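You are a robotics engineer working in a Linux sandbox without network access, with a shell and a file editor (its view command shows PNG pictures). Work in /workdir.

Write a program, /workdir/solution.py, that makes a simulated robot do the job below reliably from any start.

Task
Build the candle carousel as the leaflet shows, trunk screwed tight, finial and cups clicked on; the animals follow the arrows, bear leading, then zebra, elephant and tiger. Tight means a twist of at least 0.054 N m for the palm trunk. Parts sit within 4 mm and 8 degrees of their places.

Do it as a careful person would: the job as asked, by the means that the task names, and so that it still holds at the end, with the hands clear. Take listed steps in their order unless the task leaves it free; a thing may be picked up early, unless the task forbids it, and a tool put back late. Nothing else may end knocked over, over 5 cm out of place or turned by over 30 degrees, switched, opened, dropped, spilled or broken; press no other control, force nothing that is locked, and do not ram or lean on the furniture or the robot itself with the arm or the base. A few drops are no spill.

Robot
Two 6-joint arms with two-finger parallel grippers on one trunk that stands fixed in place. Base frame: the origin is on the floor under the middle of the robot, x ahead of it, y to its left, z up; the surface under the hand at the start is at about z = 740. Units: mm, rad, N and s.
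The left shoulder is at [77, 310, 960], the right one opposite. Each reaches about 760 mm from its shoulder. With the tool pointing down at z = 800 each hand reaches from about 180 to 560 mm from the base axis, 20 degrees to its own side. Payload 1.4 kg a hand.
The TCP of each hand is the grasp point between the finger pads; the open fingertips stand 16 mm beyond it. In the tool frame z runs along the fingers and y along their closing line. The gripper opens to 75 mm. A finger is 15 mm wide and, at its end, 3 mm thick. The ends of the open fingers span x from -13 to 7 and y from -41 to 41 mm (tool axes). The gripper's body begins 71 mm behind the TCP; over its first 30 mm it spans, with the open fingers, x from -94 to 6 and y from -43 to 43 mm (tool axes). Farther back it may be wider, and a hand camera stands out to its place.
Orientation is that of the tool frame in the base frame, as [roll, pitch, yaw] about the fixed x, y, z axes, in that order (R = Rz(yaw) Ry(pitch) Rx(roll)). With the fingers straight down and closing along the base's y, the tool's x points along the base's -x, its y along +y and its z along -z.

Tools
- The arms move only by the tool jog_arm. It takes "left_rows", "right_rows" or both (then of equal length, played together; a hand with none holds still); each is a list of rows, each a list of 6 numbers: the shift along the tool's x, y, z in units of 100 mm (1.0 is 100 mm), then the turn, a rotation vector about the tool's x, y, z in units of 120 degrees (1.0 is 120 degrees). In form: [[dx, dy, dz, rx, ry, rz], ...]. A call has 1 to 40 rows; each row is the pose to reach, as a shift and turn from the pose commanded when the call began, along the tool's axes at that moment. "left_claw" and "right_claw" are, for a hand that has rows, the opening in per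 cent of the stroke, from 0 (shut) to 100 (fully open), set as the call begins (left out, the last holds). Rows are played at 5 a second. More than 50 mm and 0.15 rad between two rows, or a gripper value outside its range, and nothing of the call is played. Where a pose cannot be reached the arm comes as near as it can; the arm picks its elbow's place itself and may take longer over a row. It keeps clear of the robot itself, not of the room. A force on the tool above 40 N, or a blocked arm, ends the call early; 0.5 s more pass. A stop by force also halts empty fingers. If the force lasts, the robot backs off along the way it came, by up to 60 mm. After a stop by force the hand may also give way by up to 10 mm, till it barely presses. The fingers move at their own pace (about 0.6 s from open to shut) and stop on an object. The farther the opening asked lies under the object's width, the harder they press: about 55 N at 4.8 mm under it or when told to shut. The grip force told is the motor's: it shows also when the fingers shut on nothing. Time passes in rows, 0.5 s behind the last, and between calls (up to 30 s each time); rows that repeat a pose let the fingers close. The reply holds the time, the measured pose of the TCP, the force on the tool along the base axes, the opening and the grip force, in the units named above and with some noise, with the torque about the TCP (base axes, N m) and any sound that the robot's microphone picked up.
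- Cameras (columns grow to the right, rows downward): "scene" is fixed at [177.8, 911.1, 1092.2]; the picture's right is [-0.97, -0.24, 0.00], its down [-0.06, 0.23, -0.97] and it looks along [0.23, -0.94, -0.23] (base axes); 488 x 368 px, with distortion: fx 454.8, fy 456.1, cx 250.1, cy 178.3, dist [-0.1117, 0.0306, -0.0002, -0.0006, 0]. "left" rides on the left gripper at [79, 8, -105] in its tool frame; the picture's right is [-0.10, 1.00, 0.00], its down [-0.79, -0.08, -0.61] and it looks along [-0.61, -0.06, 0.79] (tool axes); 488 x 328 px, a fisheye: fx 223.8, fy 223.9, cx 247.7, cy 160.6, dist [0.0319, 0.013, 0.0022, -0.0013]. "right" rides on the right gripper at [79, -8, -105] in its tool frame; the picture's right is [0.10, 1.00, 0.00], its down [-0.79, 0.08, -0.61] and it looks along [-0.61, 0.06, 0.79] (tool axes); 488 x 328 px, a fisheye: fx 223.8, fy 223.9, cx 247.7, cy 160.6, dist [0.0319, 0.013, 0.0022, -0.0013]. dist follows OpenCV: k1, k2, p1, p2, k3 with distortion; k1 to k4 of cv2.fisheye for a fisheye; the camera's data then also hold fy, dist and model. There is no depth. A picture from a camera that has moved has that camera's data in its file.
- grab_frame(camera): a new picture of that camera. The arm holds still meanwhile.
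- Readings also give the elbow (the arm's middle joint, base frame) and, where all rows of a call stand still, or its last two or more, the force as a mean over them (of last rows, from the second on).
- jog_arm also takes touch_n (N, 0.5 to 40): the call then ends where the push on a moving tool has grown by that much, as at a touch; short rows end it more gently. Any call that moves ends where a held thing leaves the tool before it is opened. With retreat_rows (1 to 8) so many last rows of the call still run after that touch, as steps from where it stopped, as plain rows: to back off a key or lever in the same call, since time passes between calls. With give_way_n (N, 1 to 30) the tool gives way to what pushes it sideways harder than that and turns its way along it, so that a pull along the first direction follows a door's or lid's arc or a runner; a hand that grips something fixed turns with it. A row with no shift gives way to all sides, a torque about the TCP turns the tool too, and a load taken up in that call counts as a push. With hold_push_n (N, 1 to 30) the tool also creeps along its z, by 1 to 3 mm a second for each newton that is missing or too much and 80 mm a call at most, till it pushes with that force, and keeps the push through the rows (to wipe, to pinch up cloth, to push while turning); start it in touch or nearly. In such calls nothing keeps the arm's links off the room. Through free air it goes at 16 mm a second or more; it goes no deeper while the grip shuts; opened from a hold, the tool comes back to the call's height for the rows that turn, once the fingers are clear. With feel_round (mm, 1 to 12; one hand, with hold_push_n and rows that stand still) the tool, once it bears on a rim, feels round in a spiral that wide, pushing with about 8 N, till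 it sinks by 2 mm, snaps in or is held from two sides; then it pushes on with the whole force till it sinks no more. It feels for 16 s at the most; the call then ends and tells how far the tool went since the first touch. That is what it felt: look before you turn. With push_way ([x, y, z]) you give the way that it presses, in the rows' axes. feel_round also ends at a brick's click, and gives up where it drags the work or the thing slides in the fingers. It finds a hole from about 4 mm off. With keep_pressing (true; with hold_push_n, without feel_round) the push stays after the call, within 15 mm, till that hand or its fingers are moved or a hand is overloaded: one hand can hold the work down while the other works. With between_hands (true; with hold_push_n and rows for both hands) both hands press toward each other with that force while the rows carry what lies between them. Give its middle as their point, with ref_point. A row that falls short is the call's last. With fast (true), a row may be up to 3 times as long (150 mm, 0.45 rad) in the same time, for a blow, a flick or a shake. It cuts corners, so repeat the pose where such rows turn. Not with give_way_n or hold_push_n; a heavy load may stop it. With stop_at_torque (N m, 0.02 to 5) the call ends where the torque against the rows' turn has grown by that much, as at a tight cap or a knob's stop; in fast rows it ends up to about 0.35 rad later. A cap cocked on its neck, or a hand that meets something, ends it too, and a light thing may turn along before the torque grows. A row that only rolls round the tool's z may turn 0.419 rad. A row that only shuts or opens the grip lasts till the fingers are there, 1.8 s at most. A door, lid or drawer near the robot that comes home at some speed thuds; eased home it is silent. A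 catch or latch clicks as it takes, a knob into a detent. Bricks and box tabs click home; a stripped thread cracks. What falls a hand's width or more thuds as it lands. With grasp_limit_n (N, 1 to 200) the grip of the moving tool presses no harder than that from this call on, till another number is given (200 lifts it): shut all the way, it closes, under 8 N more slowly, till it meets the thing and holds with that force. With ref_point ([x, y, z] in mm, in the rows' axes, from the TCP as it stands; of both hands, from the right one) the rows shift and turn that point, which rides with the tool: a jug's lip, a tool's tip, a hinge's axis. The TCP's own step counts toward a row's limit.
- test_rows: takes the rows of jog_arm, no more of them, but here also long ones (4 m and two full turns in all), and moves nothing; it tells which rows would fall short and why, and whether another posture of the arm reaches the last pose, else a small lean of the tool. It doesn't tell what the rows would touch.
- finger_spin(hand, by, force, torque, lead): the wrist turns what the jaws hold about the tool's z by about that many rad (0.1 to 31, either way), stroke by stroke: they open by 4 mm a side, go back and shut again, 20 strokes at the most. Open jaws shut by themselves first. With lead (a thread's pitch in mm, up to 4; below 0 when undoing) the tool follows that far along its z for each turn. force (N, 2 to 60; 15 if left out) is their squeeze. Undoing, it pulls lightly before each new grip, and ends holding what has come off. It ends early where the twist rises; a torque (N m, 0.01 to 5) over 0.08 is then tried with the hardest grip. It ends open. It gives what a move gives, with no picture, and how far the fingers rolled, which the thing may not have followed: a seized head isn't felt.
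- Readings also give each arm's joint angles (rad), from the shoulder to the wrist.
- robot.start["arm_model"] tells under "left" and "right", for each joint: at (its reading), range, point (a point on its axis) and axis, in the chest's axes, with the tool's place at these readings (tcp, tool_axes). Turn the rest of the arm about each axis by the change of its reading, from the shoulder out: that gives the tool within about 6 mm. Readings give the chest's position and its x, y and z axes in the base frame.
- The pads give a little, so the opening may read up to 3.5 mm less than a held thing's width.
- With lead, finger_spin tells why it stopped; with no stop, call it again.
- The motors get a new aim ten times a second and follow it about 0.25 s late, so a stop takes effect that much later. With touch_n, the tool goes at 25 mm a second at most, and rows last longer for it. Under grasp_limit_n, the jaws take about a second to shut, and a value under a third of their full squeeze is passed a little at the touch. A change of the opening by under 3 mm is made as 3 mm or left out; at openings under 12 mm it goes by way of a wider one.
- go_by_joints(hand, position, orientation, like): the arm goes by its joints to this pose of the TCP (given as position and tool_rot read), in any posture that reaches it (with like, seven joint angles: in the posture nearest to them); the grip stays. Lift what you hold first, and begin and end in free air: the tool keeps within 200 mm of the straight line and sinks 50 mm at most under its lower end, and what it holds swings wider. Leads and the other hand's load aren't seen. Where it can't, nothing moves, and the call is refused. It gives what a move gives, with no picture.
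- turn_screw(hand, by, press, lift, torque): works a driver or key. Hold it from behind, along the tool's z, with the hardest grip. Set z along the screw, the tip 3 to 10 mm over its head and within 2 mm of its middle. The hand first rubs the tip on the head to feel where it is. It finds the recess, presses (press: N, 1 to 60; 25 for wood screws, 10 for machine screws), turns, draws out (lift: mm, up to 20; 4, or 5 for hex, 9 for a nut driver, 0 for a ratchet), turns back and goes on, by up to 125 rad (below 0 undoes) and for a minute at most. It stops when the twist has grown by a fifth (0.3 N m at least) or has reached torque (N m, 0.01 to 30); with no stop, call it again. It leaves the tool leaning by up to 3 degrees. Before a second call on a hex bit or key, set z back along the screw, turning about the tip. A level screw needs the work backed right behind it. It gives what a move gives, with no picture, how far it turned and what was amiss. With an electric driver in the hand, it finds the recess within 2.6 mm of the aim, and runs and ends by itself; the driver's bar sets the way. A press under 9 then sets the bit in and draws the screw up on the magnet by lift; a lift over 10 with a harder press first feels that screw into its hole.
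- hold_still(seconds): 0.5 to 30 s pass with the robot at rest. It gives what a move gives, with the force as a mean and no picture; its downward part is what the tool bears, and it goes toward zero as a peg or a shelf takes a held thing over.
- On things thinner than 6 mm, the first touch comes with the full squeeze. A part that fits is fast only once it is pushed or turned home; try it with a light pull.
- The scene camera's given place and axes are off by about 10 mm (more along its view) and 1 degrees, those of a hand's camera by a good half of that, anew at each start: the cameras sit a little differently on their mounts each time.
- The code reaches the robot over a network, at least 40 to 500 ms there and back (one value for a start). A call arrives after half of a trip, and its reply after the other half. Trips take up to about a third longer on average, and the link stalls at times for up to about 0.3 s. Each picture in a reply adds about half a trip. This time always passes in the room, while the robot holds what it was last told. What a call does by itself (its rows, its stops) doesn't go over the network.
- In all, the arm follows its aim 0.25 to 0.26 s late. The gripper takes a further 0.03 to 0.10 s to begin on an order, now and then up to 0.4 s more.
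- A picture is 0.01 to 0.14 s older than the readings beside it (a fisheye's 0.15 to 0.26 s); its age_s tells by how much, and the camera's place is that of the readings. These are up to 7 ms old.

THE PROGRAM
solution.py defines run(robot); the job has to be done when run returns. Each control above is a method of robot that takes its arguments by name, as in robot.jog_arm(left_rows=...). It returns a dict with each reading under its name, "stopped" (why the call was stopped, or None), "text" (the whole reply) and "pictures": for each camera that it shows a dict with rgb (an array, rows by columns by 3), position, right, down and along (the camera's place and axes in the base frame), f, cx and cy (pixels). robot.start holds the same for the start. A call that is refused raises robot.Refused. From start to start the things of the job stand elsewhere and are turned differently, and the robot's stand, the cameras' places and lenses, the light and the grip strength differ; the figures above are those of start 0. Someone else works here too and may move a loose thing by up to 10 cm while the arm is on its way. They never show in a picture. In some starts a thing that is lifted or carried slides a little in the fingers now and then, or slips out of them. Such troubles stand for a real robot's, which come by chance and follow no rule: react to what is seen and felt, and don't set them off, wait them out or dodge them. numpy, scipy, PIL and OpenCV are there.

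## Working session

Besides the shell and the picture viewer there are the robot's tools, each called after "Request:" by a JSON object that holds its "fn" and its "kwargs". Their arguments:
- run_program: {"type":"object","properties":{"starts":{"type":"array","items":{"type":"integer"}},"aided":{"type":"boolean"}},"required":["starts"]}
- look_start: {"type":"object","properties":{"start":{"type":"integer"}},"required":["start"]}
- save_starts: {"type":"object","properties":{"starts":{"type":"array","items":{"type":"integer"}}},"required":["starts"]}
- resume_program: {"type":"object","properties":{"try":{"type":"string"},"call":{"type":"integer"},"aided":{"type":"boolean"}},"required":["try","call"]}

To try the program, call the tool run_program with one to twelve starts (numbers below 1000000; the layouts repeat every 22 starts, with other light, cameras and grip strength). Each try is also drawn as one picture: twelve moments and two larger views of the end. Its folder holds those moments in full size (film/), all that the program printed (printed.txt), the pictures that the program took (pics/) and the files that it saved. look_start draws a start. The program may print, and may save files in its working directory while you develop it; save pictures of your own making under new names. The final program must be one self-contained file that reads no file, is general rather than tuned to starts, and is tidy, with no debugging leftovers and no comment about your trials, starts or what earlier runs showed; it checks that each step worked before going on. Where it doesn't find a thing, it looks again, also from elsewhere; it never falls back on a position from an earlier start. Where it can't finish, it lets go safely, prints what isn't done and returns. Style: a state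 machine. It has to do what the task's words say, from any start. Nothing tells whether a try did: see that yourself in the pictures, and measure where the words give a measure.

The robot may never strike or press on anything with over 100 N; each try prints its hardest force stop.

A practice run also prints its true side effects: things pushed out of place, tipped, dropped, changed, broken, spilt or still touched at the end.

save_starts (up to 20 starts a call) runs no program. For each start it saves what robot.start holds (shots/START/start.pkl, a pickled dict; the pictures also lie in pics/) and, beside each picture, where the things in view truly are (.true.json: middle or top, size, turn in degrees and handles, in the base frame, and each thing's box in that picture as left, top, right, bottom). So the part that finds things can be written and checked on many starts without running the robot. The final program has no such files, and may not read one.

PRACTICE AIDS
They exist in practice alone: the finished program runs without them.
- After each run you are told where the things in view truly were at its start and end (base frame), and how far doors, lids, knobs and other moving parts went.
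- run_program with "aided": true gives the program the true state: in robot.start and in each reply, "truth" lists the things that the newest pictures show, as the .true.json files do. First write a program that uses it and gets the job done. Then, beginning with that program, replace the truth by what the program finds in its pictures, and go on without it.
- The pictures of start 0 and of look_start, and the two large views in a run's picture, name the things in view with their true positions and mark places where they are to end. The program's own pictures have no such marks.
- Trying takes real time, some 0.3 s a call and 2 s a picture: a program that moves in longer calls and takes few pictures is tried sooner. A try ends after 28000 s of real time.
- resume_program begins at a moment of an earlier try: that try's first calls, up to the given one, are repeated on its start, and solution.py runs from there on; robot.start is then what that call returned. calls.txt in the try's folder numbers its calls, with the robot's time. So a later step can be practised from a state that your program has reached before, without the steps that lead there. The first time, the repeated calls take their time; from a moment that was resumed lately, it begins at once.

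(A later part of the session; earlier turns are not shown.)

```bash
cd /workdir; cat src/k_hand.py
```

```text
# ------------------------------------------------------ picking and placing

PECKS = np.array([[0, 0, 0], [0, 0, 0]] + [radius * heading(2.4 * k) for k, radius in enumerate(np.linspace(1.0, 2.5, 6))])
FRESH_GRIP = np.diag([0.8, 0.4, 0.8, 0.01, 0.03, 0.01]) ** 2   # doubts about a held part, in the tool's axes
STEADY_GRIP = np.diag([0.5, 0.3, 0.5, 0.01, 0.02, 0.01]) ** 2
SLID_GRIP = np.diag([3.0, 0.4, 3.0, 0.02, 0.2, 0.02]) ** 2
SEAT_LEANS = (0.0, -0.04, 0.04)   # by which a part may be off the upright as it is put in or set down, rad
DROP_LEANS = (*SEAT_LEANS, -0.1, 0.1, -0.2, 0.2)
ARMS_APART = 2.5 ** 2 * np.eye(3)   # the doubt about one hand's pictures in the other's frame


def is_empty(arm, held):
    """Whether the fingers stand too close to have a part between them."""
    return arm.width < GRIPS[held.name][1] - 6


class Hand:
    """The moves of one arm with the parts."""

    def __init__(self, arm, room):
        self.arm, self.room = arm, room

    def partner(self):
        return Hand(self.room.arms[self.arm is self.room.arms[0]], self.room)

    def look(self):
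        shot = self.arm.look()
        for finial in self.room.named("finial"):
            if finial.fast:
                shot.covered |= blade_mask(shot, finial.seat.host)
        return shot

    def travel(self, joints, width):
        path = Route(self.room, self.arm, joints, width).path()
        self.arm.follow(path, learn=len(path) < 12)

    def go(self, position, axes, opening=None):
        """Goes to a pose by a free way, with the fingers no wider on the way than they need be."""
        arm = self.arm
        goal, reached = arm.solve(position, axes)
        if not reached:
            raise OutOfReach(f"the {arm.side} hand cannot reach {np.round(position)}")
        if opening is not None and opening < arm.width - 3:
            arm.grip(opening)
        try:
            self.travel(goal, max(arm.width, opening or 0))
        except FellShort:
            self.rise(25)
            self.travel(goal, max(arm.width, opening or 0))
        if opening is not None and opening > arm.width + 3:
            arm.grip(opening)

    def park(self):
        if norm(self.arm.tcp - PARK[self.arm.side]) > 30:
            self.go(PARK[self.arm.side], PARK_AXES)
            self.arm.anchor()

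    def side_views(self, position, axes, opening=None):
        """Yields pictures from both sides of a pose, as far as there is room."""
        arm = self.arm
        across = unit(axes[:, 1] * [1, 1, 0])
        across = across if across @ (arm.tcp - position) > 0 else -across
        inward = unit((SHOULDER[arm.side] - position) * [1, 1, 0])
        steps = [[side, up, pull] for side in (45, 30) for up in (30, 55, 10) for pull in (0, 35)]
        for way in (across, -across):
            places = position + steps @ np.array([way, UP, inward])
            joints, usable = arm.solve(places, axes[None])
            usable &= self.room.clear(arm, joints, opening or arm.width, arm.held, margin=8)
            if usable.any():
                self.go(places[usable.argmax()], axes, opening)
                yield self.look()

    def views(self, position, axes, opening=None):
        """Pictures from both sides of a pose, and then from the pose itself."""
        shots = list(self.side_views(position, axes, opening))
        self.go(position, axes, opening)
        return shots + [self.look()]

    def views_of(self, target, count, rating):
        """Pictures of a point from farther off and from several sides."""
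        shots = []
        for position, axes in self.room.viewpoints(self.arm, target, count, rating):
            with suppress(OutOfReach):
                self.go(position, axes, WIDE_OPEN)
                shots.append(self.look())
        return shots

    def overview(self, target, count, thing=None):
        """Pictures of a point from above, and so that little hides a thing there."""
        def rating(cameras):
            hidden = self.room.hidden_share(cameras, thing, target, self.room.others(thing)) if thing else 0
            return np.abs(norm(cameras - target) - 220) / 50 + 8 * np.maximum(0.7 - unit(cameras - target)[:, 2], 0) + 8 * hidden

        return self.views_of(target, count, rating)

    def watch(self, worker, host=None):
        """Pictures from the side of what the other hand holds, and of the thing that is to take it."""
        room, load = self.room, worker.load()
        target = (load.position + load.middle()) / 2

        def rating(cameras):
            sights = unit(cameras - target)
            hidden = room.hidden_share(cameras, load, target, room.things)
            hidden += room.hidden_share(cameras, host, target, room.others(host)) if host else 0
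            askew = 1 - np.abs(sights @ worker.tool[:, 1])
            return norm(cameras - target) / 60 + 10 * (sights[:, 2] - 0.3) ** 2 + 4 * askew + 7 * hidden

        shots = self.views_of(target, 2 if host else 1, rating)
        self.park()
        for shot in shots:
            trace("watched from", norm(shot.place - target), unit(shot.place - target) @ worker.tool, "elev", np.degrees(np.arcsin(unit(shot.place - target)[2])))
            shot.covered |= hand_mask(shot, worker, 3, [np.sign((shot.place - worker.tcp) @ worker.tool[:, 1])])
            shot.doubt = ARMS_APART
        return shots

    def pose_for(self, held, thing, slack, lifts, spins=SPINS, leans=(0.0,), like=None):
        """The handiest pose in which the hand has a part, held so, at a place; if need be, much like some axes."""
        costs, places, tools = Holds.single(held, spins, leans).options(self.room, self.arm, thing, slack, lifts)
        if not np.isfinite(costs.min()):
            raise Trouble(f"no room for the {self.arm.side} hand at the {thing.name}")
        best = np.unravel_index((costs + (0 if like is None else 10 * norm(norm(tools - like)))).argmin(), costs.shape)
        return places[best], tools[best]

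    def over(self, position, axes, least, width):
        """The lowest place over a pose, but at least so high, where the hand has ample room; else the roomiest."""
        arm, more = self.arm, np.arange(0, 41, 8.0)
        places = arm.within_reach(position + np.outer(least + more, UP), axes[None])
        joints, reached = arm.solve(places, axes[None])
        gaps = self.room.gaps(arm, joints, width)[0].min(1)
        return places[np.where(np.logical_and.accumulate(reached & (gaps > 1)), gaps.clip(0, 11) - more / 20, -9).argmax()]

    def rise(self, least):
        self.arm.glide(self.over(self.arm.tcp, self.arm.goal[1], least, self.arm.width), pace=9)

    def look_in_hand(self, shot, prior, watched=()):
        """Finds how the held part sits in the fingers, from the hand's own picture and those of the other hand."""
        held, to_room = self.arm.held, np.kron(np.eye(2), shot.tool)
        due, gripped = (pose.moved(shot.tcp + shot.tool @ pose.position, shot.tool @ pose.axes) for pose in (held, held.gripped))
        loose = linalg.block_diag(shot.doubt, 0.03 ** 2 * np.outer(due.axes[:, 2], due.axes[:, 2]) * (held.name in FOLDS))
        sight = np.r_[unit(due.middle() - shot.place) @ shot.tool, 0, 0, 0]
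        guesses = [(due, SLID_GRIP if watched else prior), (gripped, SLID_GRIP), (due, 3 * SLID_GRIP)]
        guesses += [(due, SLID_GRIP + 9 ** 2 * np.outer(sight, sight))] * bool(watched)
        seen = best_fit([(pose, to_room @ spread @ to_room.T + loose) for pose, spread in guesses], [shot, *watched],
                        self.room.things, shot.tcp + 6 * shot.tool[:, 2])
        trace("in hand", self.arm.width, (seen.position - due.position) @ shot.tool, np.degrees(turn_between(due.axes, seen.axes)) @ shot.tool, seen.match, "views", len(watched), "total", (seen.position - gripped.position) @ shot.tool, np.degrees(turn_between(gripped.axes, seen.axes)) @ shot.tool[:, 1])
        if seen.match > GOOD_MATCH:
            held.take(seen.moved((seen.position - shot.tcp) @ shot.tool, shot.tool.T @ seen.axes))

    def close_on(self, held, opening):
        """Shuts the fingers, and makes sure that they have met the part."""
        self.arm.grip(0)
        if is_empty(self.arm, held) or self.arm.width > held.width + 3:
            width = self.arm.width
            self.arm.grip(opening)
            raise Trouble(f"the fingers shut to {width:.0f} mm on the {held.name}")

    def grasp(self, part, held, slack, lifts, spins=SPINS):
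        """Looks at a part from near by and grips it; notes in held how it then sits, and gives its pose as seen."""
        arm, opening = self.arm, held.width + slack
        position, axes = self.pose_for(held, part, slack, lifts, spins)
        shots = self.views(self.over(position, axes, lifts[-1], opening), axes, opening)
        seen = relocate(self.room, part, shots)
        if not part.seat and fit(seen, shots[-1:], doubt(1.0), self.room.others(part)).match < 0.7 * seen.match:
            raise Lost(part)
        position, axes = self.pose_for(held, part, slack, lifts, spins, like=axes)
        position = position + seen.position - part.position
        if norm(turn_between(axes, arm.goal[1])) > 0.1 or norm((position - arm.tcp)[:2]) > 6:
            self.go(self.over(position, axes, lifts[-1], opening), axes)
        arm.glide(arm.within_reach(position + lifts[-1] * UP, axes), axes)
        arm.glide(position, pace=9)
        arm.settle(0.8)
        tcp, tool = arm.tcp, arm.tool
        self.close_on(held, opening)
        trace("gripped", part.name, tcp - position, arm.width, arm.tcp - tcp, yp(tool))
        planned = axes.T @ part.axes
        held.position = held.position + ((seen.position - tcp) @ tool - held.position) * [1, 0, 1]
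        held.axes = rot_y(turn_between(planned, tool.T @ part.axes)[1]) @ planned
        held.gripped = held.moved()
        return seen

    def pick(self, part, held):
        arm = self.arm
        self.grasp(part, held, PICK_SLACK, LIFTS)
        arm.held = held
        self.room.things.remove(part)
        self.rise(LIFTS[-1])
        self.look_in_hand(self.look(), FRESH_GRIP)

    def release(self):
        """Lets go of the held part, and gives it at its place in the room."""
        arm = self.arm
        arm.relax()
        part, opening, arm.held = arm.load(), arm.held.width + DROP_SLACK, None
        self.room.things.append(part)
        arm.grip(opening)
        return part

    def set_down(self, rest):
        """Sets the held part on the table, and gives it there."""
        arm = self.arm
        position, axes = self.pose_for(arm.held, rest, DROP_SLACK, LIFTS, leans=DROP_LEANS)
        self.go(arm.within_reach(position + LIFTS[-1] * UP, axes), axes)
        self.look_in_hand(self.look(), STEADY_GRIP, self.partner().watch(arm))
        with suppress(Trouble):
            position, axes = self.pose_for(arm.held, rest, DROP_SLACK, LIFTS, leans=DROP_LEANS, like=axes)
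        if norm(turn_between(axes, arm.goal[1])) > 0.25:
            self.go(arm.within_reach(position + LIFTS[-1] * UP, axes), axes)
        load = arm.held.moved(position + axes @ arm.held.position, axes @ arm.held.axes)
        position = position + (rest.bounds()[0][2] - load.bounds()[0][2]) * UP
        arm.glide(arm.within_reach(position + 10 * UP, axes), axes)
        arm.glide(arm.within_reach(position - 0.5 * UP, axes), pace=4)
        part = self.release()
        righted = turn(np.cross(part.axes[:, 2], rest.axes[:, 2])) @ part.axes
        part.take(rest.moved(np.r_[part.position[:2], rest.position[2]], righted))
        self.rise(LIFTS[-1])
        return part

    def measure_over(self, host, position, axes):
        """Holds the part over the thing that is to take it, finds how it sits, and gives that thing as seen."""
        shots = self.views(self.arm.within_reach(position, axes), axes)
        watched = self.partner().watch(self.arm, host)
        seen = relocate(self.room, host, shots + watched)
        for shot in watched:
            align(self.room, shot, host, seen)
        shots[-1].doubt = seen.covariance[:3, :3]
        self.look_in_hand(shots[-1], STEADY_GRIP, watched)
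        return seen

    def insert(self, seat):
        """Brings the held part over its seat, tries it there till it goes in, and lowers it as far as the hand has room."""
        arm, need = self.arm, min(seat.depth - seat.slide, 8)
        spins = rot_z(QUARTERS) if seat.name == "turntable" else SPINS
        for offset in PECKS:
            position, planned = self.pose_for(arm.held, seat.thing(), DROP_SLACK, seat.lifts, spins, SEAT_LEANS)
            host = self.measure_over(seat.host, position + seat.lifts[-1] * UP, planned)
            axes = self.pose_for(arm.held, seat.thing(host), DROP_SLACK, seat.lifts, spins, SEAT_LEANS, planned)[1]
            if norm(turn_between(planned, axes)) > 0.12:
                continue
            touch = host.point(seat.position + seat.depth * UP) - axes @ arm.held.position + offset
            arm.glide(arm.within_reach(touch + 9 * UP, axes), axes)
            arm.glide(touch + 3 * UP, pace=6)
            arm.settle(0.6)
            before = arm.tcp - touch  # DBG
            arm.glide(touch - (need + 2) * UP, pace=4, learn=False)
            trace("peck", seat.name, yp(axes), offset, before, "to", arm.tcp - touch, arm.force, "IN" if touch[2] - arm.tcp[2] > need / 2 + 0.5 else "MISS")
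            if touch[2] - arm.tcp[2] > need / 2 + 0.5:
                return self.lower(touch[2] - seat.depth)
            arm.glide(arm.within_reach(touch + 14 * UP, axes), pace=6, learn=False)
        raise Trouble(f"the {seat.name} does not go in")

    def lower(self, height):
        """Goes straight down toward a height, as far as the hand has room."""
        arm = self.arm
        start = np.r_[arm.tcp[:2], arm.goal[0][2]]
        if start[2] > height + 1:
            places = np.linspace(start, np.r_[start[:2], height], int((start[2] - height) / 5) + 2)[1:]
            path, free = arm.solve(places, arm.goal[1][None])
            free = np.logical_and.accumulate(free & self.room.clear(arm, path, arm.held.width + DROP_SLACK))
            if free.any():
                arm.follow(path[free], learn=False)
            trace("lowered to", arm.tcp[2] - height, arm.force)

    def swivel(self, centre, angle, push=0.0):
        """Turns the hand about an upright axis."""
        position, axes = self.arm.goal
        swings = rot_z(np.linspace(0, angle, int(abs(angle) / 0.11) + 2))
        self.arm.follow(self.arm.solve(centre + swings @ (position - centre), swings @ axes)[0], push, learn=False)

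    def leave(self, part, opening):
        """Opens and rises from a seated part."""
        arm = self.arm
        if arm.width < opening - 3:
            arm.relax()
            arm.grip(opening)
        self.rise(max(part.seat.lifts[-1] - max(arm.tcp[2] - part.position[2] - GRIPS[part.name][0][0], 0), 12))

    def views_here(self):
        return [self.look(), *self.side_views(*self.arm.goal)]
```

```bash
cd /workdir; cat src/m_main.py src/x_debug.py
```

```text
# ------------------------------------------------------------ the state machine

CLICK_PUSHES = {"finial": (22.0, 28.0, 32.0), "cup": (27.0, 34.0, 34.0)}   # N
RUNNING_PUSH = 7.0    # N; keeps the turntable still while the trunk's thread runs
TIGHT_PUSH = 24.0     # N; under it the turntable turns along only at a twist of some 0.09 N m
PATIENCE = 12         # attempts at one step

# The left hand's poses for the survey (x, y, z, and yaw, pitch and roll in degrees); the right hand mirrors them.
TOUR = np.array([(290, 330, 960, 0, -12, 0), (420, 330, 950, 0, 0, 0), (550, 320, 950, 0, 22, 0), (520, 200, 960, -20, 30, 25),
                 (400, 230, 950, -80, 5, 0), (300, 130, 950, -30, -5, 0), (430, 110, 960, -25, 8, -20), (550, 100, 960, -20, 42, 0),
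                 (420, 170, 950, 30, 18, 15), (370, 170, 960, 70, 5, -10), (330, 270, 1000, 0, 30, -25),
                 (300, 20, 1000, -35, 25, 20), (400, 0, 980, -60, 35, 0), (470, 260, 1090, 0, 35, 0)], float)
TABLE_LOW, TABLE_HIGH = np.array([140.0, -600]), np.array([800.0, 300])
SEARCH_SPOTS = np.array([(x, y, TABLE) for y in (-390, -220, -20, 150) for x in (290, 450, 620)])


class Builder:
    """Each state is a method that gives the next state; any trouble leads to recover."""

    def __init__(self, robot):
        self.link = Link(robot)
        self.room = Room(self.link.arms)
        self.hands = {arm.side: Hand(arm, self.room) for arm in self.link.arms}
        self.hand = self.hands["right"]   # the one at work
        self.part = self.held = self.target = self.trouble = None
        self.last_seen, self.unchecked, self.shunned, self.attempts = None, None, [], 0

    def run(self):
        state = self.survey
        while state:
            try:
                state = state()
            except Trouble as trouble:
                print(f"{state.__name__}: {trouble}")
                self.trouble, self.attempts = trouble, self.attempts + 1
                state = self.recover if self.attempts < PATIENCE else self.finish

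    def put_to_work(self, side):
        self.hand = self.hands[side]
        self.hand.partner().park()
        return self.hand

    def look_at(self, point, count, thing=None):
        return self.put_to_work("left" if point[1] > 0 else "right").overview(point, count, thing)

    def step_done(self):
        self.held, self.shunned, self.attempts = None, [], 0
        return self.choose

    def survey(self):
        """Pictures the table with both hands, calibrates the arms by these pictures and finds the things."""
        room, shots = self.room, []
        calibrations = [arm.calibration for arm in room.arms]
        for arm in room.arms:
            arm.measure_mount(self.link.robot.start)
            arm.anchor()
            arm.swing(PARK[arm.side], PARK_AXES)
        for arm, mirror in zip(room.arms, (-1, 1)):
            for pose in TOUR * [1, mirror, 1, mirror, 1, mirror]:
                arm.swing(pose[:3], tool_axes(*np.radians(pose[3:])))
                shots.append(arm.look())
            arm.swing(PARK[arm.side], PARK_AXES)
        calibrate(shots, calibrations)
        for calibration in calibrations:
            calibration.table_hue = table_hue([shot for shot in shots if shot.side == calibration.side])
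        room.things = []
        take_stock(room, Chart(shots, TABLE_LOW, TABLE_HIGH), BIG_THINGS, rise=3)
        if not (room.named("base") and room.named("rack")):
            raise Trouble("the base or the rack is not in sight")
        level_by(room.things, shots, calibrations)
        take_stock(room, Chart(shots, TABLE_LOW, TABLE_HIGH), SMALL_THINGS)
        refit_all(room.things, shots, 2.5)
        level_by(room.things, shots, calibrations)
        room.clutter = Clutter(shots, room.things)
        for arm in room.arms:
            arm.locate()
            arm.anchor()
        return self.step_done()

    def choose(self):
        """Takes up the first of the leaflet's steps that is not done."""
        room, base = self.room, self.room.named("base")[0]
        if self.attempts >= PATIENCE:
            return self.finish
        for name, count in STEPS.items():
            seated = [part for part in room.named(name) if part.seat]
            loose = [part for part in room.named(name) if not part.seat]
            self.part = next((part for part in seated if name in PROUD and not part.fast), None)
            if self.part:
                return self.screw if name == "trunk" else self.click
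            if len(seated) < count:
                if name == "cup" and len(seated) >= 2 and range_of(base.position) > FAR_RANGE and norm(plan_tow(room, base)[1]):
                    return self.tow
                if len(seated) + len(loose) < count and (self.last_seen is not None or not loose):
                    return self.search
                self.part = min(loose, key=lambda part: norm(part.position - base.position))
                return self.plan
        return self.inspect

    def plan(self):
        """Settles the next move; as the carousel grows, parts that it would hem in are brought forward."""
        room, seats = self.room, free_seats(self.room, self.part.name)
        if self.part.name == "bear" and len(seats) > 1:
            price_pockets(room, seats)
        early = self.part.name in ("turntable", "trunk") and self.attempts < PATIENCE / 2 and stranded(room)
        self.part, arm, self.held, self.target = (plan_fetch(room, early, self.shunned) if early
                                                  else plan_transfer(room, self.part, seats, self.shunned))
        self.put_to_work(arm.side)
        return self.pick

    def pick(self):
        self.hand.pick(self.part, self.held)
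        return self.insert if isinstance(self.target, Seat) else self.set_down

    def set_down(self):
        self.room.fetched.append(self.hand.set_down(self.target))
        self.held, self.attempts = None, self.attempts + 1
        return self.choose

    def insert(self):
        clicks = self.link.clicks
        self.hand.insert(self.target)
        self.part = self.hand.release()
        self.seat_part(self.target)
        self.part.fast = self.link.clicks > clicks and self.part.name in CLICK_PUSHES
        return self.verify

    def seat_part(self, seat):
        part = self.part
        if part.name == "turntable":
            seat.yaw = part.yaw() - seat.host.yaw()
        part.seat, part.shape = seat, SEATED_SHAPES.get(part.name, part.shape)
        part.take(seat.thing())

    def verify(self):
        """Lets go of a seated part and, unless it was heard to click home, sees that it sits well."""
        part = self.part
        self.hand.leave(part, self.held.width + DROP_SLACK)
        sits = (part.fast and part.name in CLICK_PUSHES) or sight_on_seat(self.room, part, part.seat, self.hand.views_here())[1]
        return self.step_done() if sits else self.look_again

    def look_again(self):
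        """Looks from more sides at a part that may not sit well; if it does not, it counts as loose, or as missing."""
        part = self.part
        seen, sits = sight_on_seat(self.room, part, part.seat, self.look_at(part.middle(), 4, part))
        if sits:
            return self.step_done()
        part.seat, part.fast, part.shape = None, False, SHAPES[part.name]
        if seen is None:
            raise Lost(part)
        part.take(seen)
        raise Trouble(f"the {part.name} does not sit well")

    def click(self):
        """Grips a seated cup or finial anew and pushes it down till it is heard to click."""
        pushes = CLICK_PUSHES[self.part.name]
        arm, self.held = plan_grip(self.room, self.part, pushes[-1], self.shunned)
        self.put_to_work(arm.side).grasp(self.part, self.held, DROP_SLACK, (0, 14))
        clicks = self.link.clicks
        for push in pushes:
            arm.follow(np.tile(arm.true_joints, (5, 1)), push)
            trace("pushed", push, arm.tcp - arm.goal[0], arm.force, self.link.clicks - clicks)
            if self.link.clicks > clicks:
                self.part.fast = True
                return self.verify
        raise Trouble(f"the {self.part.name} does not click")

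    def screw(self):
        """Runs the trunk down, stroke by stroke, then turns on under a hard push till the turntable goes along."""
        arm, self.held, axes, angle = plan_strokes(self.room, self.part, TIGHT_PUSH)
        hand, opening = self.put_to_work(arm.side), self.held.width + PICK_SLACK
        centre = hand.grasp(self.part, self.held, PICK_SLACK, LIFTS, (self.part.axes.T @ axes @ self.held.axes)[None]).position
        push = RUNNING_PUSH
        for _ in range(int(14 * np.pi / angle)):
            follow_turntable(self.room, [arm.look()])
            hand.swivel(centre, -angle, push)
            arm.grip(opening)
            hand.swivel(centre, angle)
            went_along = follow_turntable(self.room, [arm.look()]) < -angle / 2
            if went_along and push == TIGHT_PUSH:
                self.part.fast = True
                return self.verify
            push = TIGHT_PUSH if went_along else push
            arm.settle(1.0, 1)
            hand.close_on(self.held, opening)
        raise Trouble("the trunk does not get tight")

    def tow(self):
        """Draws the carousel nearer by a clicked cup, so that the far studs come within reach."""
        room, base = self.room, self.room.named("base")[0]
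        self.attempts += 1
        self.part, shift = plan_tow(room, base)
        arm, self.held = plan_grip(room, self.part, 0.0, self.shunned)
        hand = self.put_to_work(arm.side)
        hand.grasp(self.part, self.held, DROP_SLACK, (0, 14))
        start, path = arm.tcp, arm.line(arm.tcp + shift, arm.goal[1], 6)
        free = np.logical_and.accumulate(room.clear(arm, path, arm.width + DROP_SLACK, skip=room.carousel()))
        if not free.any():
            raise Trouble("no room to draw the carousel nearer")
        arm.follow(path[free], learn=False)
        arm.relax()
        trace("towed", shift, arm.tcp - start, free.mean())
        room.correct(base, towed(base, self.part, (arm.tcp - start) * [1, 1, 0]))
        hand.leave(self.part, self.held.width + DROP_SLACK)
        relocate(room, base, hand.views_here())
        self.held = None
        return self.choose

    def search(self):
        """Looks for what is missing: around the place where it was last seen, else all over the table."""
        room, place, self.last_seen = self.room, self.last_seen, None
        count = len(room.things)
        if place is not None:
            spot = np.r_[place[:2], TABLE + 10]
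            take_stock(room, Chart(self.look_at(spot, 4), spot[:2] - 170, spot[:2] + 170), BIG_THINGS + SMALL_THINGS)
        else:
            shots = [shot for spot in SEARCH_SPOTS for shot in self.look_at(spot, 2 + self.attempts % 2)]
            take_stock(room, Chart(shots, TABLE_LOW, TABLE_HIGH), BIG_THINGS + SMALL_THINGS)
            self.attempts += 3 * (len(room.things) == count)
        return self.choose

    def find_carousel(self):
        self.picture_carousel()
        return self.choose

    def picture_carousel(self):
        """Finds the base anew, and how far the turntable has turned; gives the pictures."""
        room, base = self.room, self.room.named("base")[0]
        shots = self.look_at(base.point([0, 0, 40]), 5)
        loose = [thing for thing in room.things if thing not in room.carousel()]
        seen = sight(room, base, shots) or next(iter(Chart(shots, base.position[:2] - 230, base.position[:2] + 230).find(["base"], loose)), None)
        if seen is None:
            raise Lost(base)
        room.correct(base, seen.moved(axes=rot_z(base.yaw() + wrap(seen.yaw() - base.yaw(), np.pi / 2))))
        for turntable in room.named("turntable"):
            if turntable.seat:
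                follow_turntable(room, shots)
                guesses = [(turntable.moved(axes=rot_z(angle) @ turntable.axes), doubt(1, 0.1, 0.6)) for angle in (0, -0.3, 0.3, -0.6, 0.6)]
                room.correct(turntable, best_fit(guesses, shots, room.others(turntable)))
        return shots

    def recover(self):
        """Frees the hand after a trouble, and takes note of what has gone astray."""
        room, arm, lost = self.room, self.hand.arm, getattr(self.trouble, "thing", None)
        if room.clutter is None:
            return self.survey
        self.link.call("hold_still", seconds=0.5)
        if self.held and not lost:
            self.shunned.append((arm.side, self.held))
        if arm.held and is_empty(arm, arm.held):
            print(f"the {arm.held.name} has slipped out of the fingers")
            part, arm.held = arm.load(), None
            if isinstance(self.target, Seat) and norm((part.position - self.target.thing().position)[:2]) < 8:
                self.part = part
                room.things.append(part)
                self.seat_part(self.target)
                return self.verify
            self.last_seen = part.middle()
        self.free_hand()
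        self.held = None
        if lost in room.carousel():
            return self.find_carousel
        if lost in room.things:
            room.things.remove(lost)
            self.last_seen = lost.middle()
        return self.choose

    def free_hand(self):
        """Sets a held part down where that is easiest, as it hangs if need be, or opens the fingers."""
        room, arm = self.room, self.hand.arm
        if arm.held:
            self.hand.partner().park()
            rests = rests_for(room, self.part) + [self.part]
            askew = rests_for(room, self.part, [arm.load().axes])
            costs = [Holds.single(arm.held, leans=DROP_LEANS).options(room, arm, rest, DROP_SLACK, LIFTS)[0].min()
                     + norm(rest.position - arm.tcp) / 100 + 5 * (rest.axes[2, 2] < 0.9) + 30 * (rest in askew) for rest in rests + askew]
            self.hand.set_down((rests + askew)[np.argmin(costs)])
        elif self.held and arm.width < self.held.width + 3:
            arm.relax()
            arm.grip(self.held.width + DROP_SLACK)

    def inspect(self):
        """Looks the finished carousel over for parts that have come out of their seats."""
        if self.unchecked is None:
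            shots = self.picture_carousel()
            self.unchecked = [part for part in self.room.carousel() if part.name in (*ANIMALS, "candle")
                              and not sight_on_seat(self.room, part, part.seat, shots)[1]]
        if not self.unchecked:
            return self.finish
        self.part = self.unchecked.pop()
        return self.look_again

    def finish(self):
        """Takes the hands clear, and tells what is left undone."""
        for step in (self.free_hand, self.hand.partner().park, self.hand.park) if self.room.clutter else ():
            try:
                step()
            except Trouble as trouble:
                print(f"finish: {trouble}")
        done = Counter(part.name for part in self.room.things if part.seat and (part.fast or part.name not in PROUD))
        undone = Counter(STEPS) - done
        print("not done: " + ", ".join(undone.elements()) if undone else "the carousel is built")


def run(robot):
    Builder(robot).run()


# ---- debugging harness
import pickle,time,os,json,traceback,sys
np.set_printoptions(precision=1,suppress=True,linewidth=220)
class X: calls=0; truth={}; all=None; log=None; shots=[]; B=None; t=0; state=''
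def trace(*w):
    if w[0] in('peck','gripped','lowered to') and X.all:
        a=X.B.hand.arm; nm=X.B.part.name; T=[t for t in X.all if t['name'].split()[-1]==nm]
        if T: t=min(T,key=lambda t:norm(np.array(t['centre'])-a.tcp)); w=(*w[:-1],'|T',t['centre'],t['tilt'],(a.load() if a.held else X.B.part).middle(),w[-1])
    if X.log: print('  %d'%X.calls,*[('%.2f'%x if isinstance(x,float) else x) for x in w],file=X.log,flush=True)
_print=print
def print(*w,**k):
    _print(*w,**k)
    if not k and X.log: _print('!! %d'%X.calls,*w,file=X.log,flush=True)
def yp(R): return '%d/%d'%(np.degrees(bearing(np.cross(R[:,1],UP))),np.degrees(np.arctan2(-R[2,0],-R[2,2])))
class Spy:
    def __init__(s,robot): s.r=robot; s.start=robot.start; s.Refused=robot.Refused
    def __getattr__(s,name):
        def f(**kw):
            r=getattr(s.r,name)(**kw); X.calls+=1; X.t=r.get('t',X.t)
            if r.get('truth'): X.all=r['truth']
            if r.get('stopped') or r.get('heard') or 'out of reach' in r.get('text',''): trace('CALL',name,r.get('stopped'),r.get('heard'),[l for l in r['text'].split('\n') if 'reach' in l])
            return r
        return f
_look=Arm.look
def look(a):
    sh=_look(a); sh.call=X.calls; sh.truth=X.all; sh.state=X.state; sh.held=next((b.load() for b in X.B.room.arms if b.held),None); w=[(b.tcp,b.tool,b.width) for b in X.B.room.arms if b.held]; sh.pic=len(X.shots)
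    X.shots.append(dict(side=sh.side,joints=sh.joints,width=sh.width,tag=X.state,call=X.calls,truth=X.all,slack=sh.slack,worker=w,held=flat(sh.held) if sh.held else None,things=[(t.name,t.position,t.axes) for t in X.B.room.things])); np.save('s%03d.npy'%X.calls,sh.rgb); return sh
Arm.look=look
def flat(t,things=()):
    d={k:v for k,v in vars(t).items() if k not in('shape','seat','gripped')}
    if t.seat: d['seat']={**vars(t.seat),'host':things.index(t.seat.host)}
    return d
def unflat(ds):
    T=[Thing(d['name'],d['position']) for d in ds]
    for t,d in zip(T,ds):
        vars(t).update(d)
        if d.get('seat'):
            t.seat=Seat.__new__(Seat); vars(t.seat).update(d['seat']); t.seat.host=T[d['seat']['host']]
            t.shape=SEATED_SHAPES.get(t.name,t.shape)
    return T
def dump(B):
    room=B.room
    pickle.dump(dict(calls=X.calls,things=[flat(t,room.things) for t in room.things],clutter=(room.clutter.heights,room.clutter.front),side=B.hand.arm.side,last_seen=B.last_seen,
        arms=[{k:(vars(v) if k=='calibration' else v) for k,v in vars(a).items() if k not in('link','held')} for a in room.arms]),open('m%d.pkl'%X.calls,'wb'))
def restore(room,d):
    room.things=unflat(d['things']); C=room.clutter=Clutter.__new__(Clutter); C.heights,C.front=d['clutter']
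    zs=np.arange(C.CORNER[2],C.END[2],C.CELL); C.field=np.float32(ndimage.distance_transform_edt(zs-TABLE>C.heights[...,None])-0.5)*C.CELL
    for a,v in zip(room.arms,d['arms']): v=dict(v); vars(a.calibration).update(v.pop('calibration')); vars(a).update(v)
def run(robot):
    X.log=open('log.txt','w'); B=X.B=Builder(Spy(robot)); opt=json.load(open('/workdir/opt.json')); t0=time.process_time()
    def spy(name):
        f=getattr(B,name)
        def g():
            X.state=name
            if name=='choose':
                dump(B)
                if opt.get('until') and sum(bool(p.seat) and (p.fast or p.name not in PROUD) for p in B.room.things)>=opt['until']: return None
            else: _print('%d t%.0f cpu%.0f'%(X.calls,X.t,time.process_time()-t0),name.upper(),B.part.name if B.part else '',file=X.log,flush=True)
            return f()
        g.__name__=name; setattr(B,name,g)
    for n in 'survey choose plan pick set_down insert verify look_again click screw tow search find_carousel recover inspect finish'.split(): spy(n)
    if robot.start['t']>5:
        d=pickle.load(open('/workdir/runs/%s.pkl'%opt['resume'],'rb')); restore(B.room,d); X.calls=d['calls']; B.hand=B.hands[d['side']]; B.last_seen=d['last_seen']; B.survey=B.choose
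    try: B.run()
    except Exception: _print(traceback.format_exc(),file=X.log); raise
    finally:
        pickle.dump((X.shots,{a.side:vars(a.calibration) for a in B.room.arms}),open('shots2.pkl','wb')); trace('END t%.0f cpu%.0f'%(X.t,time.process_time()-t0))
```

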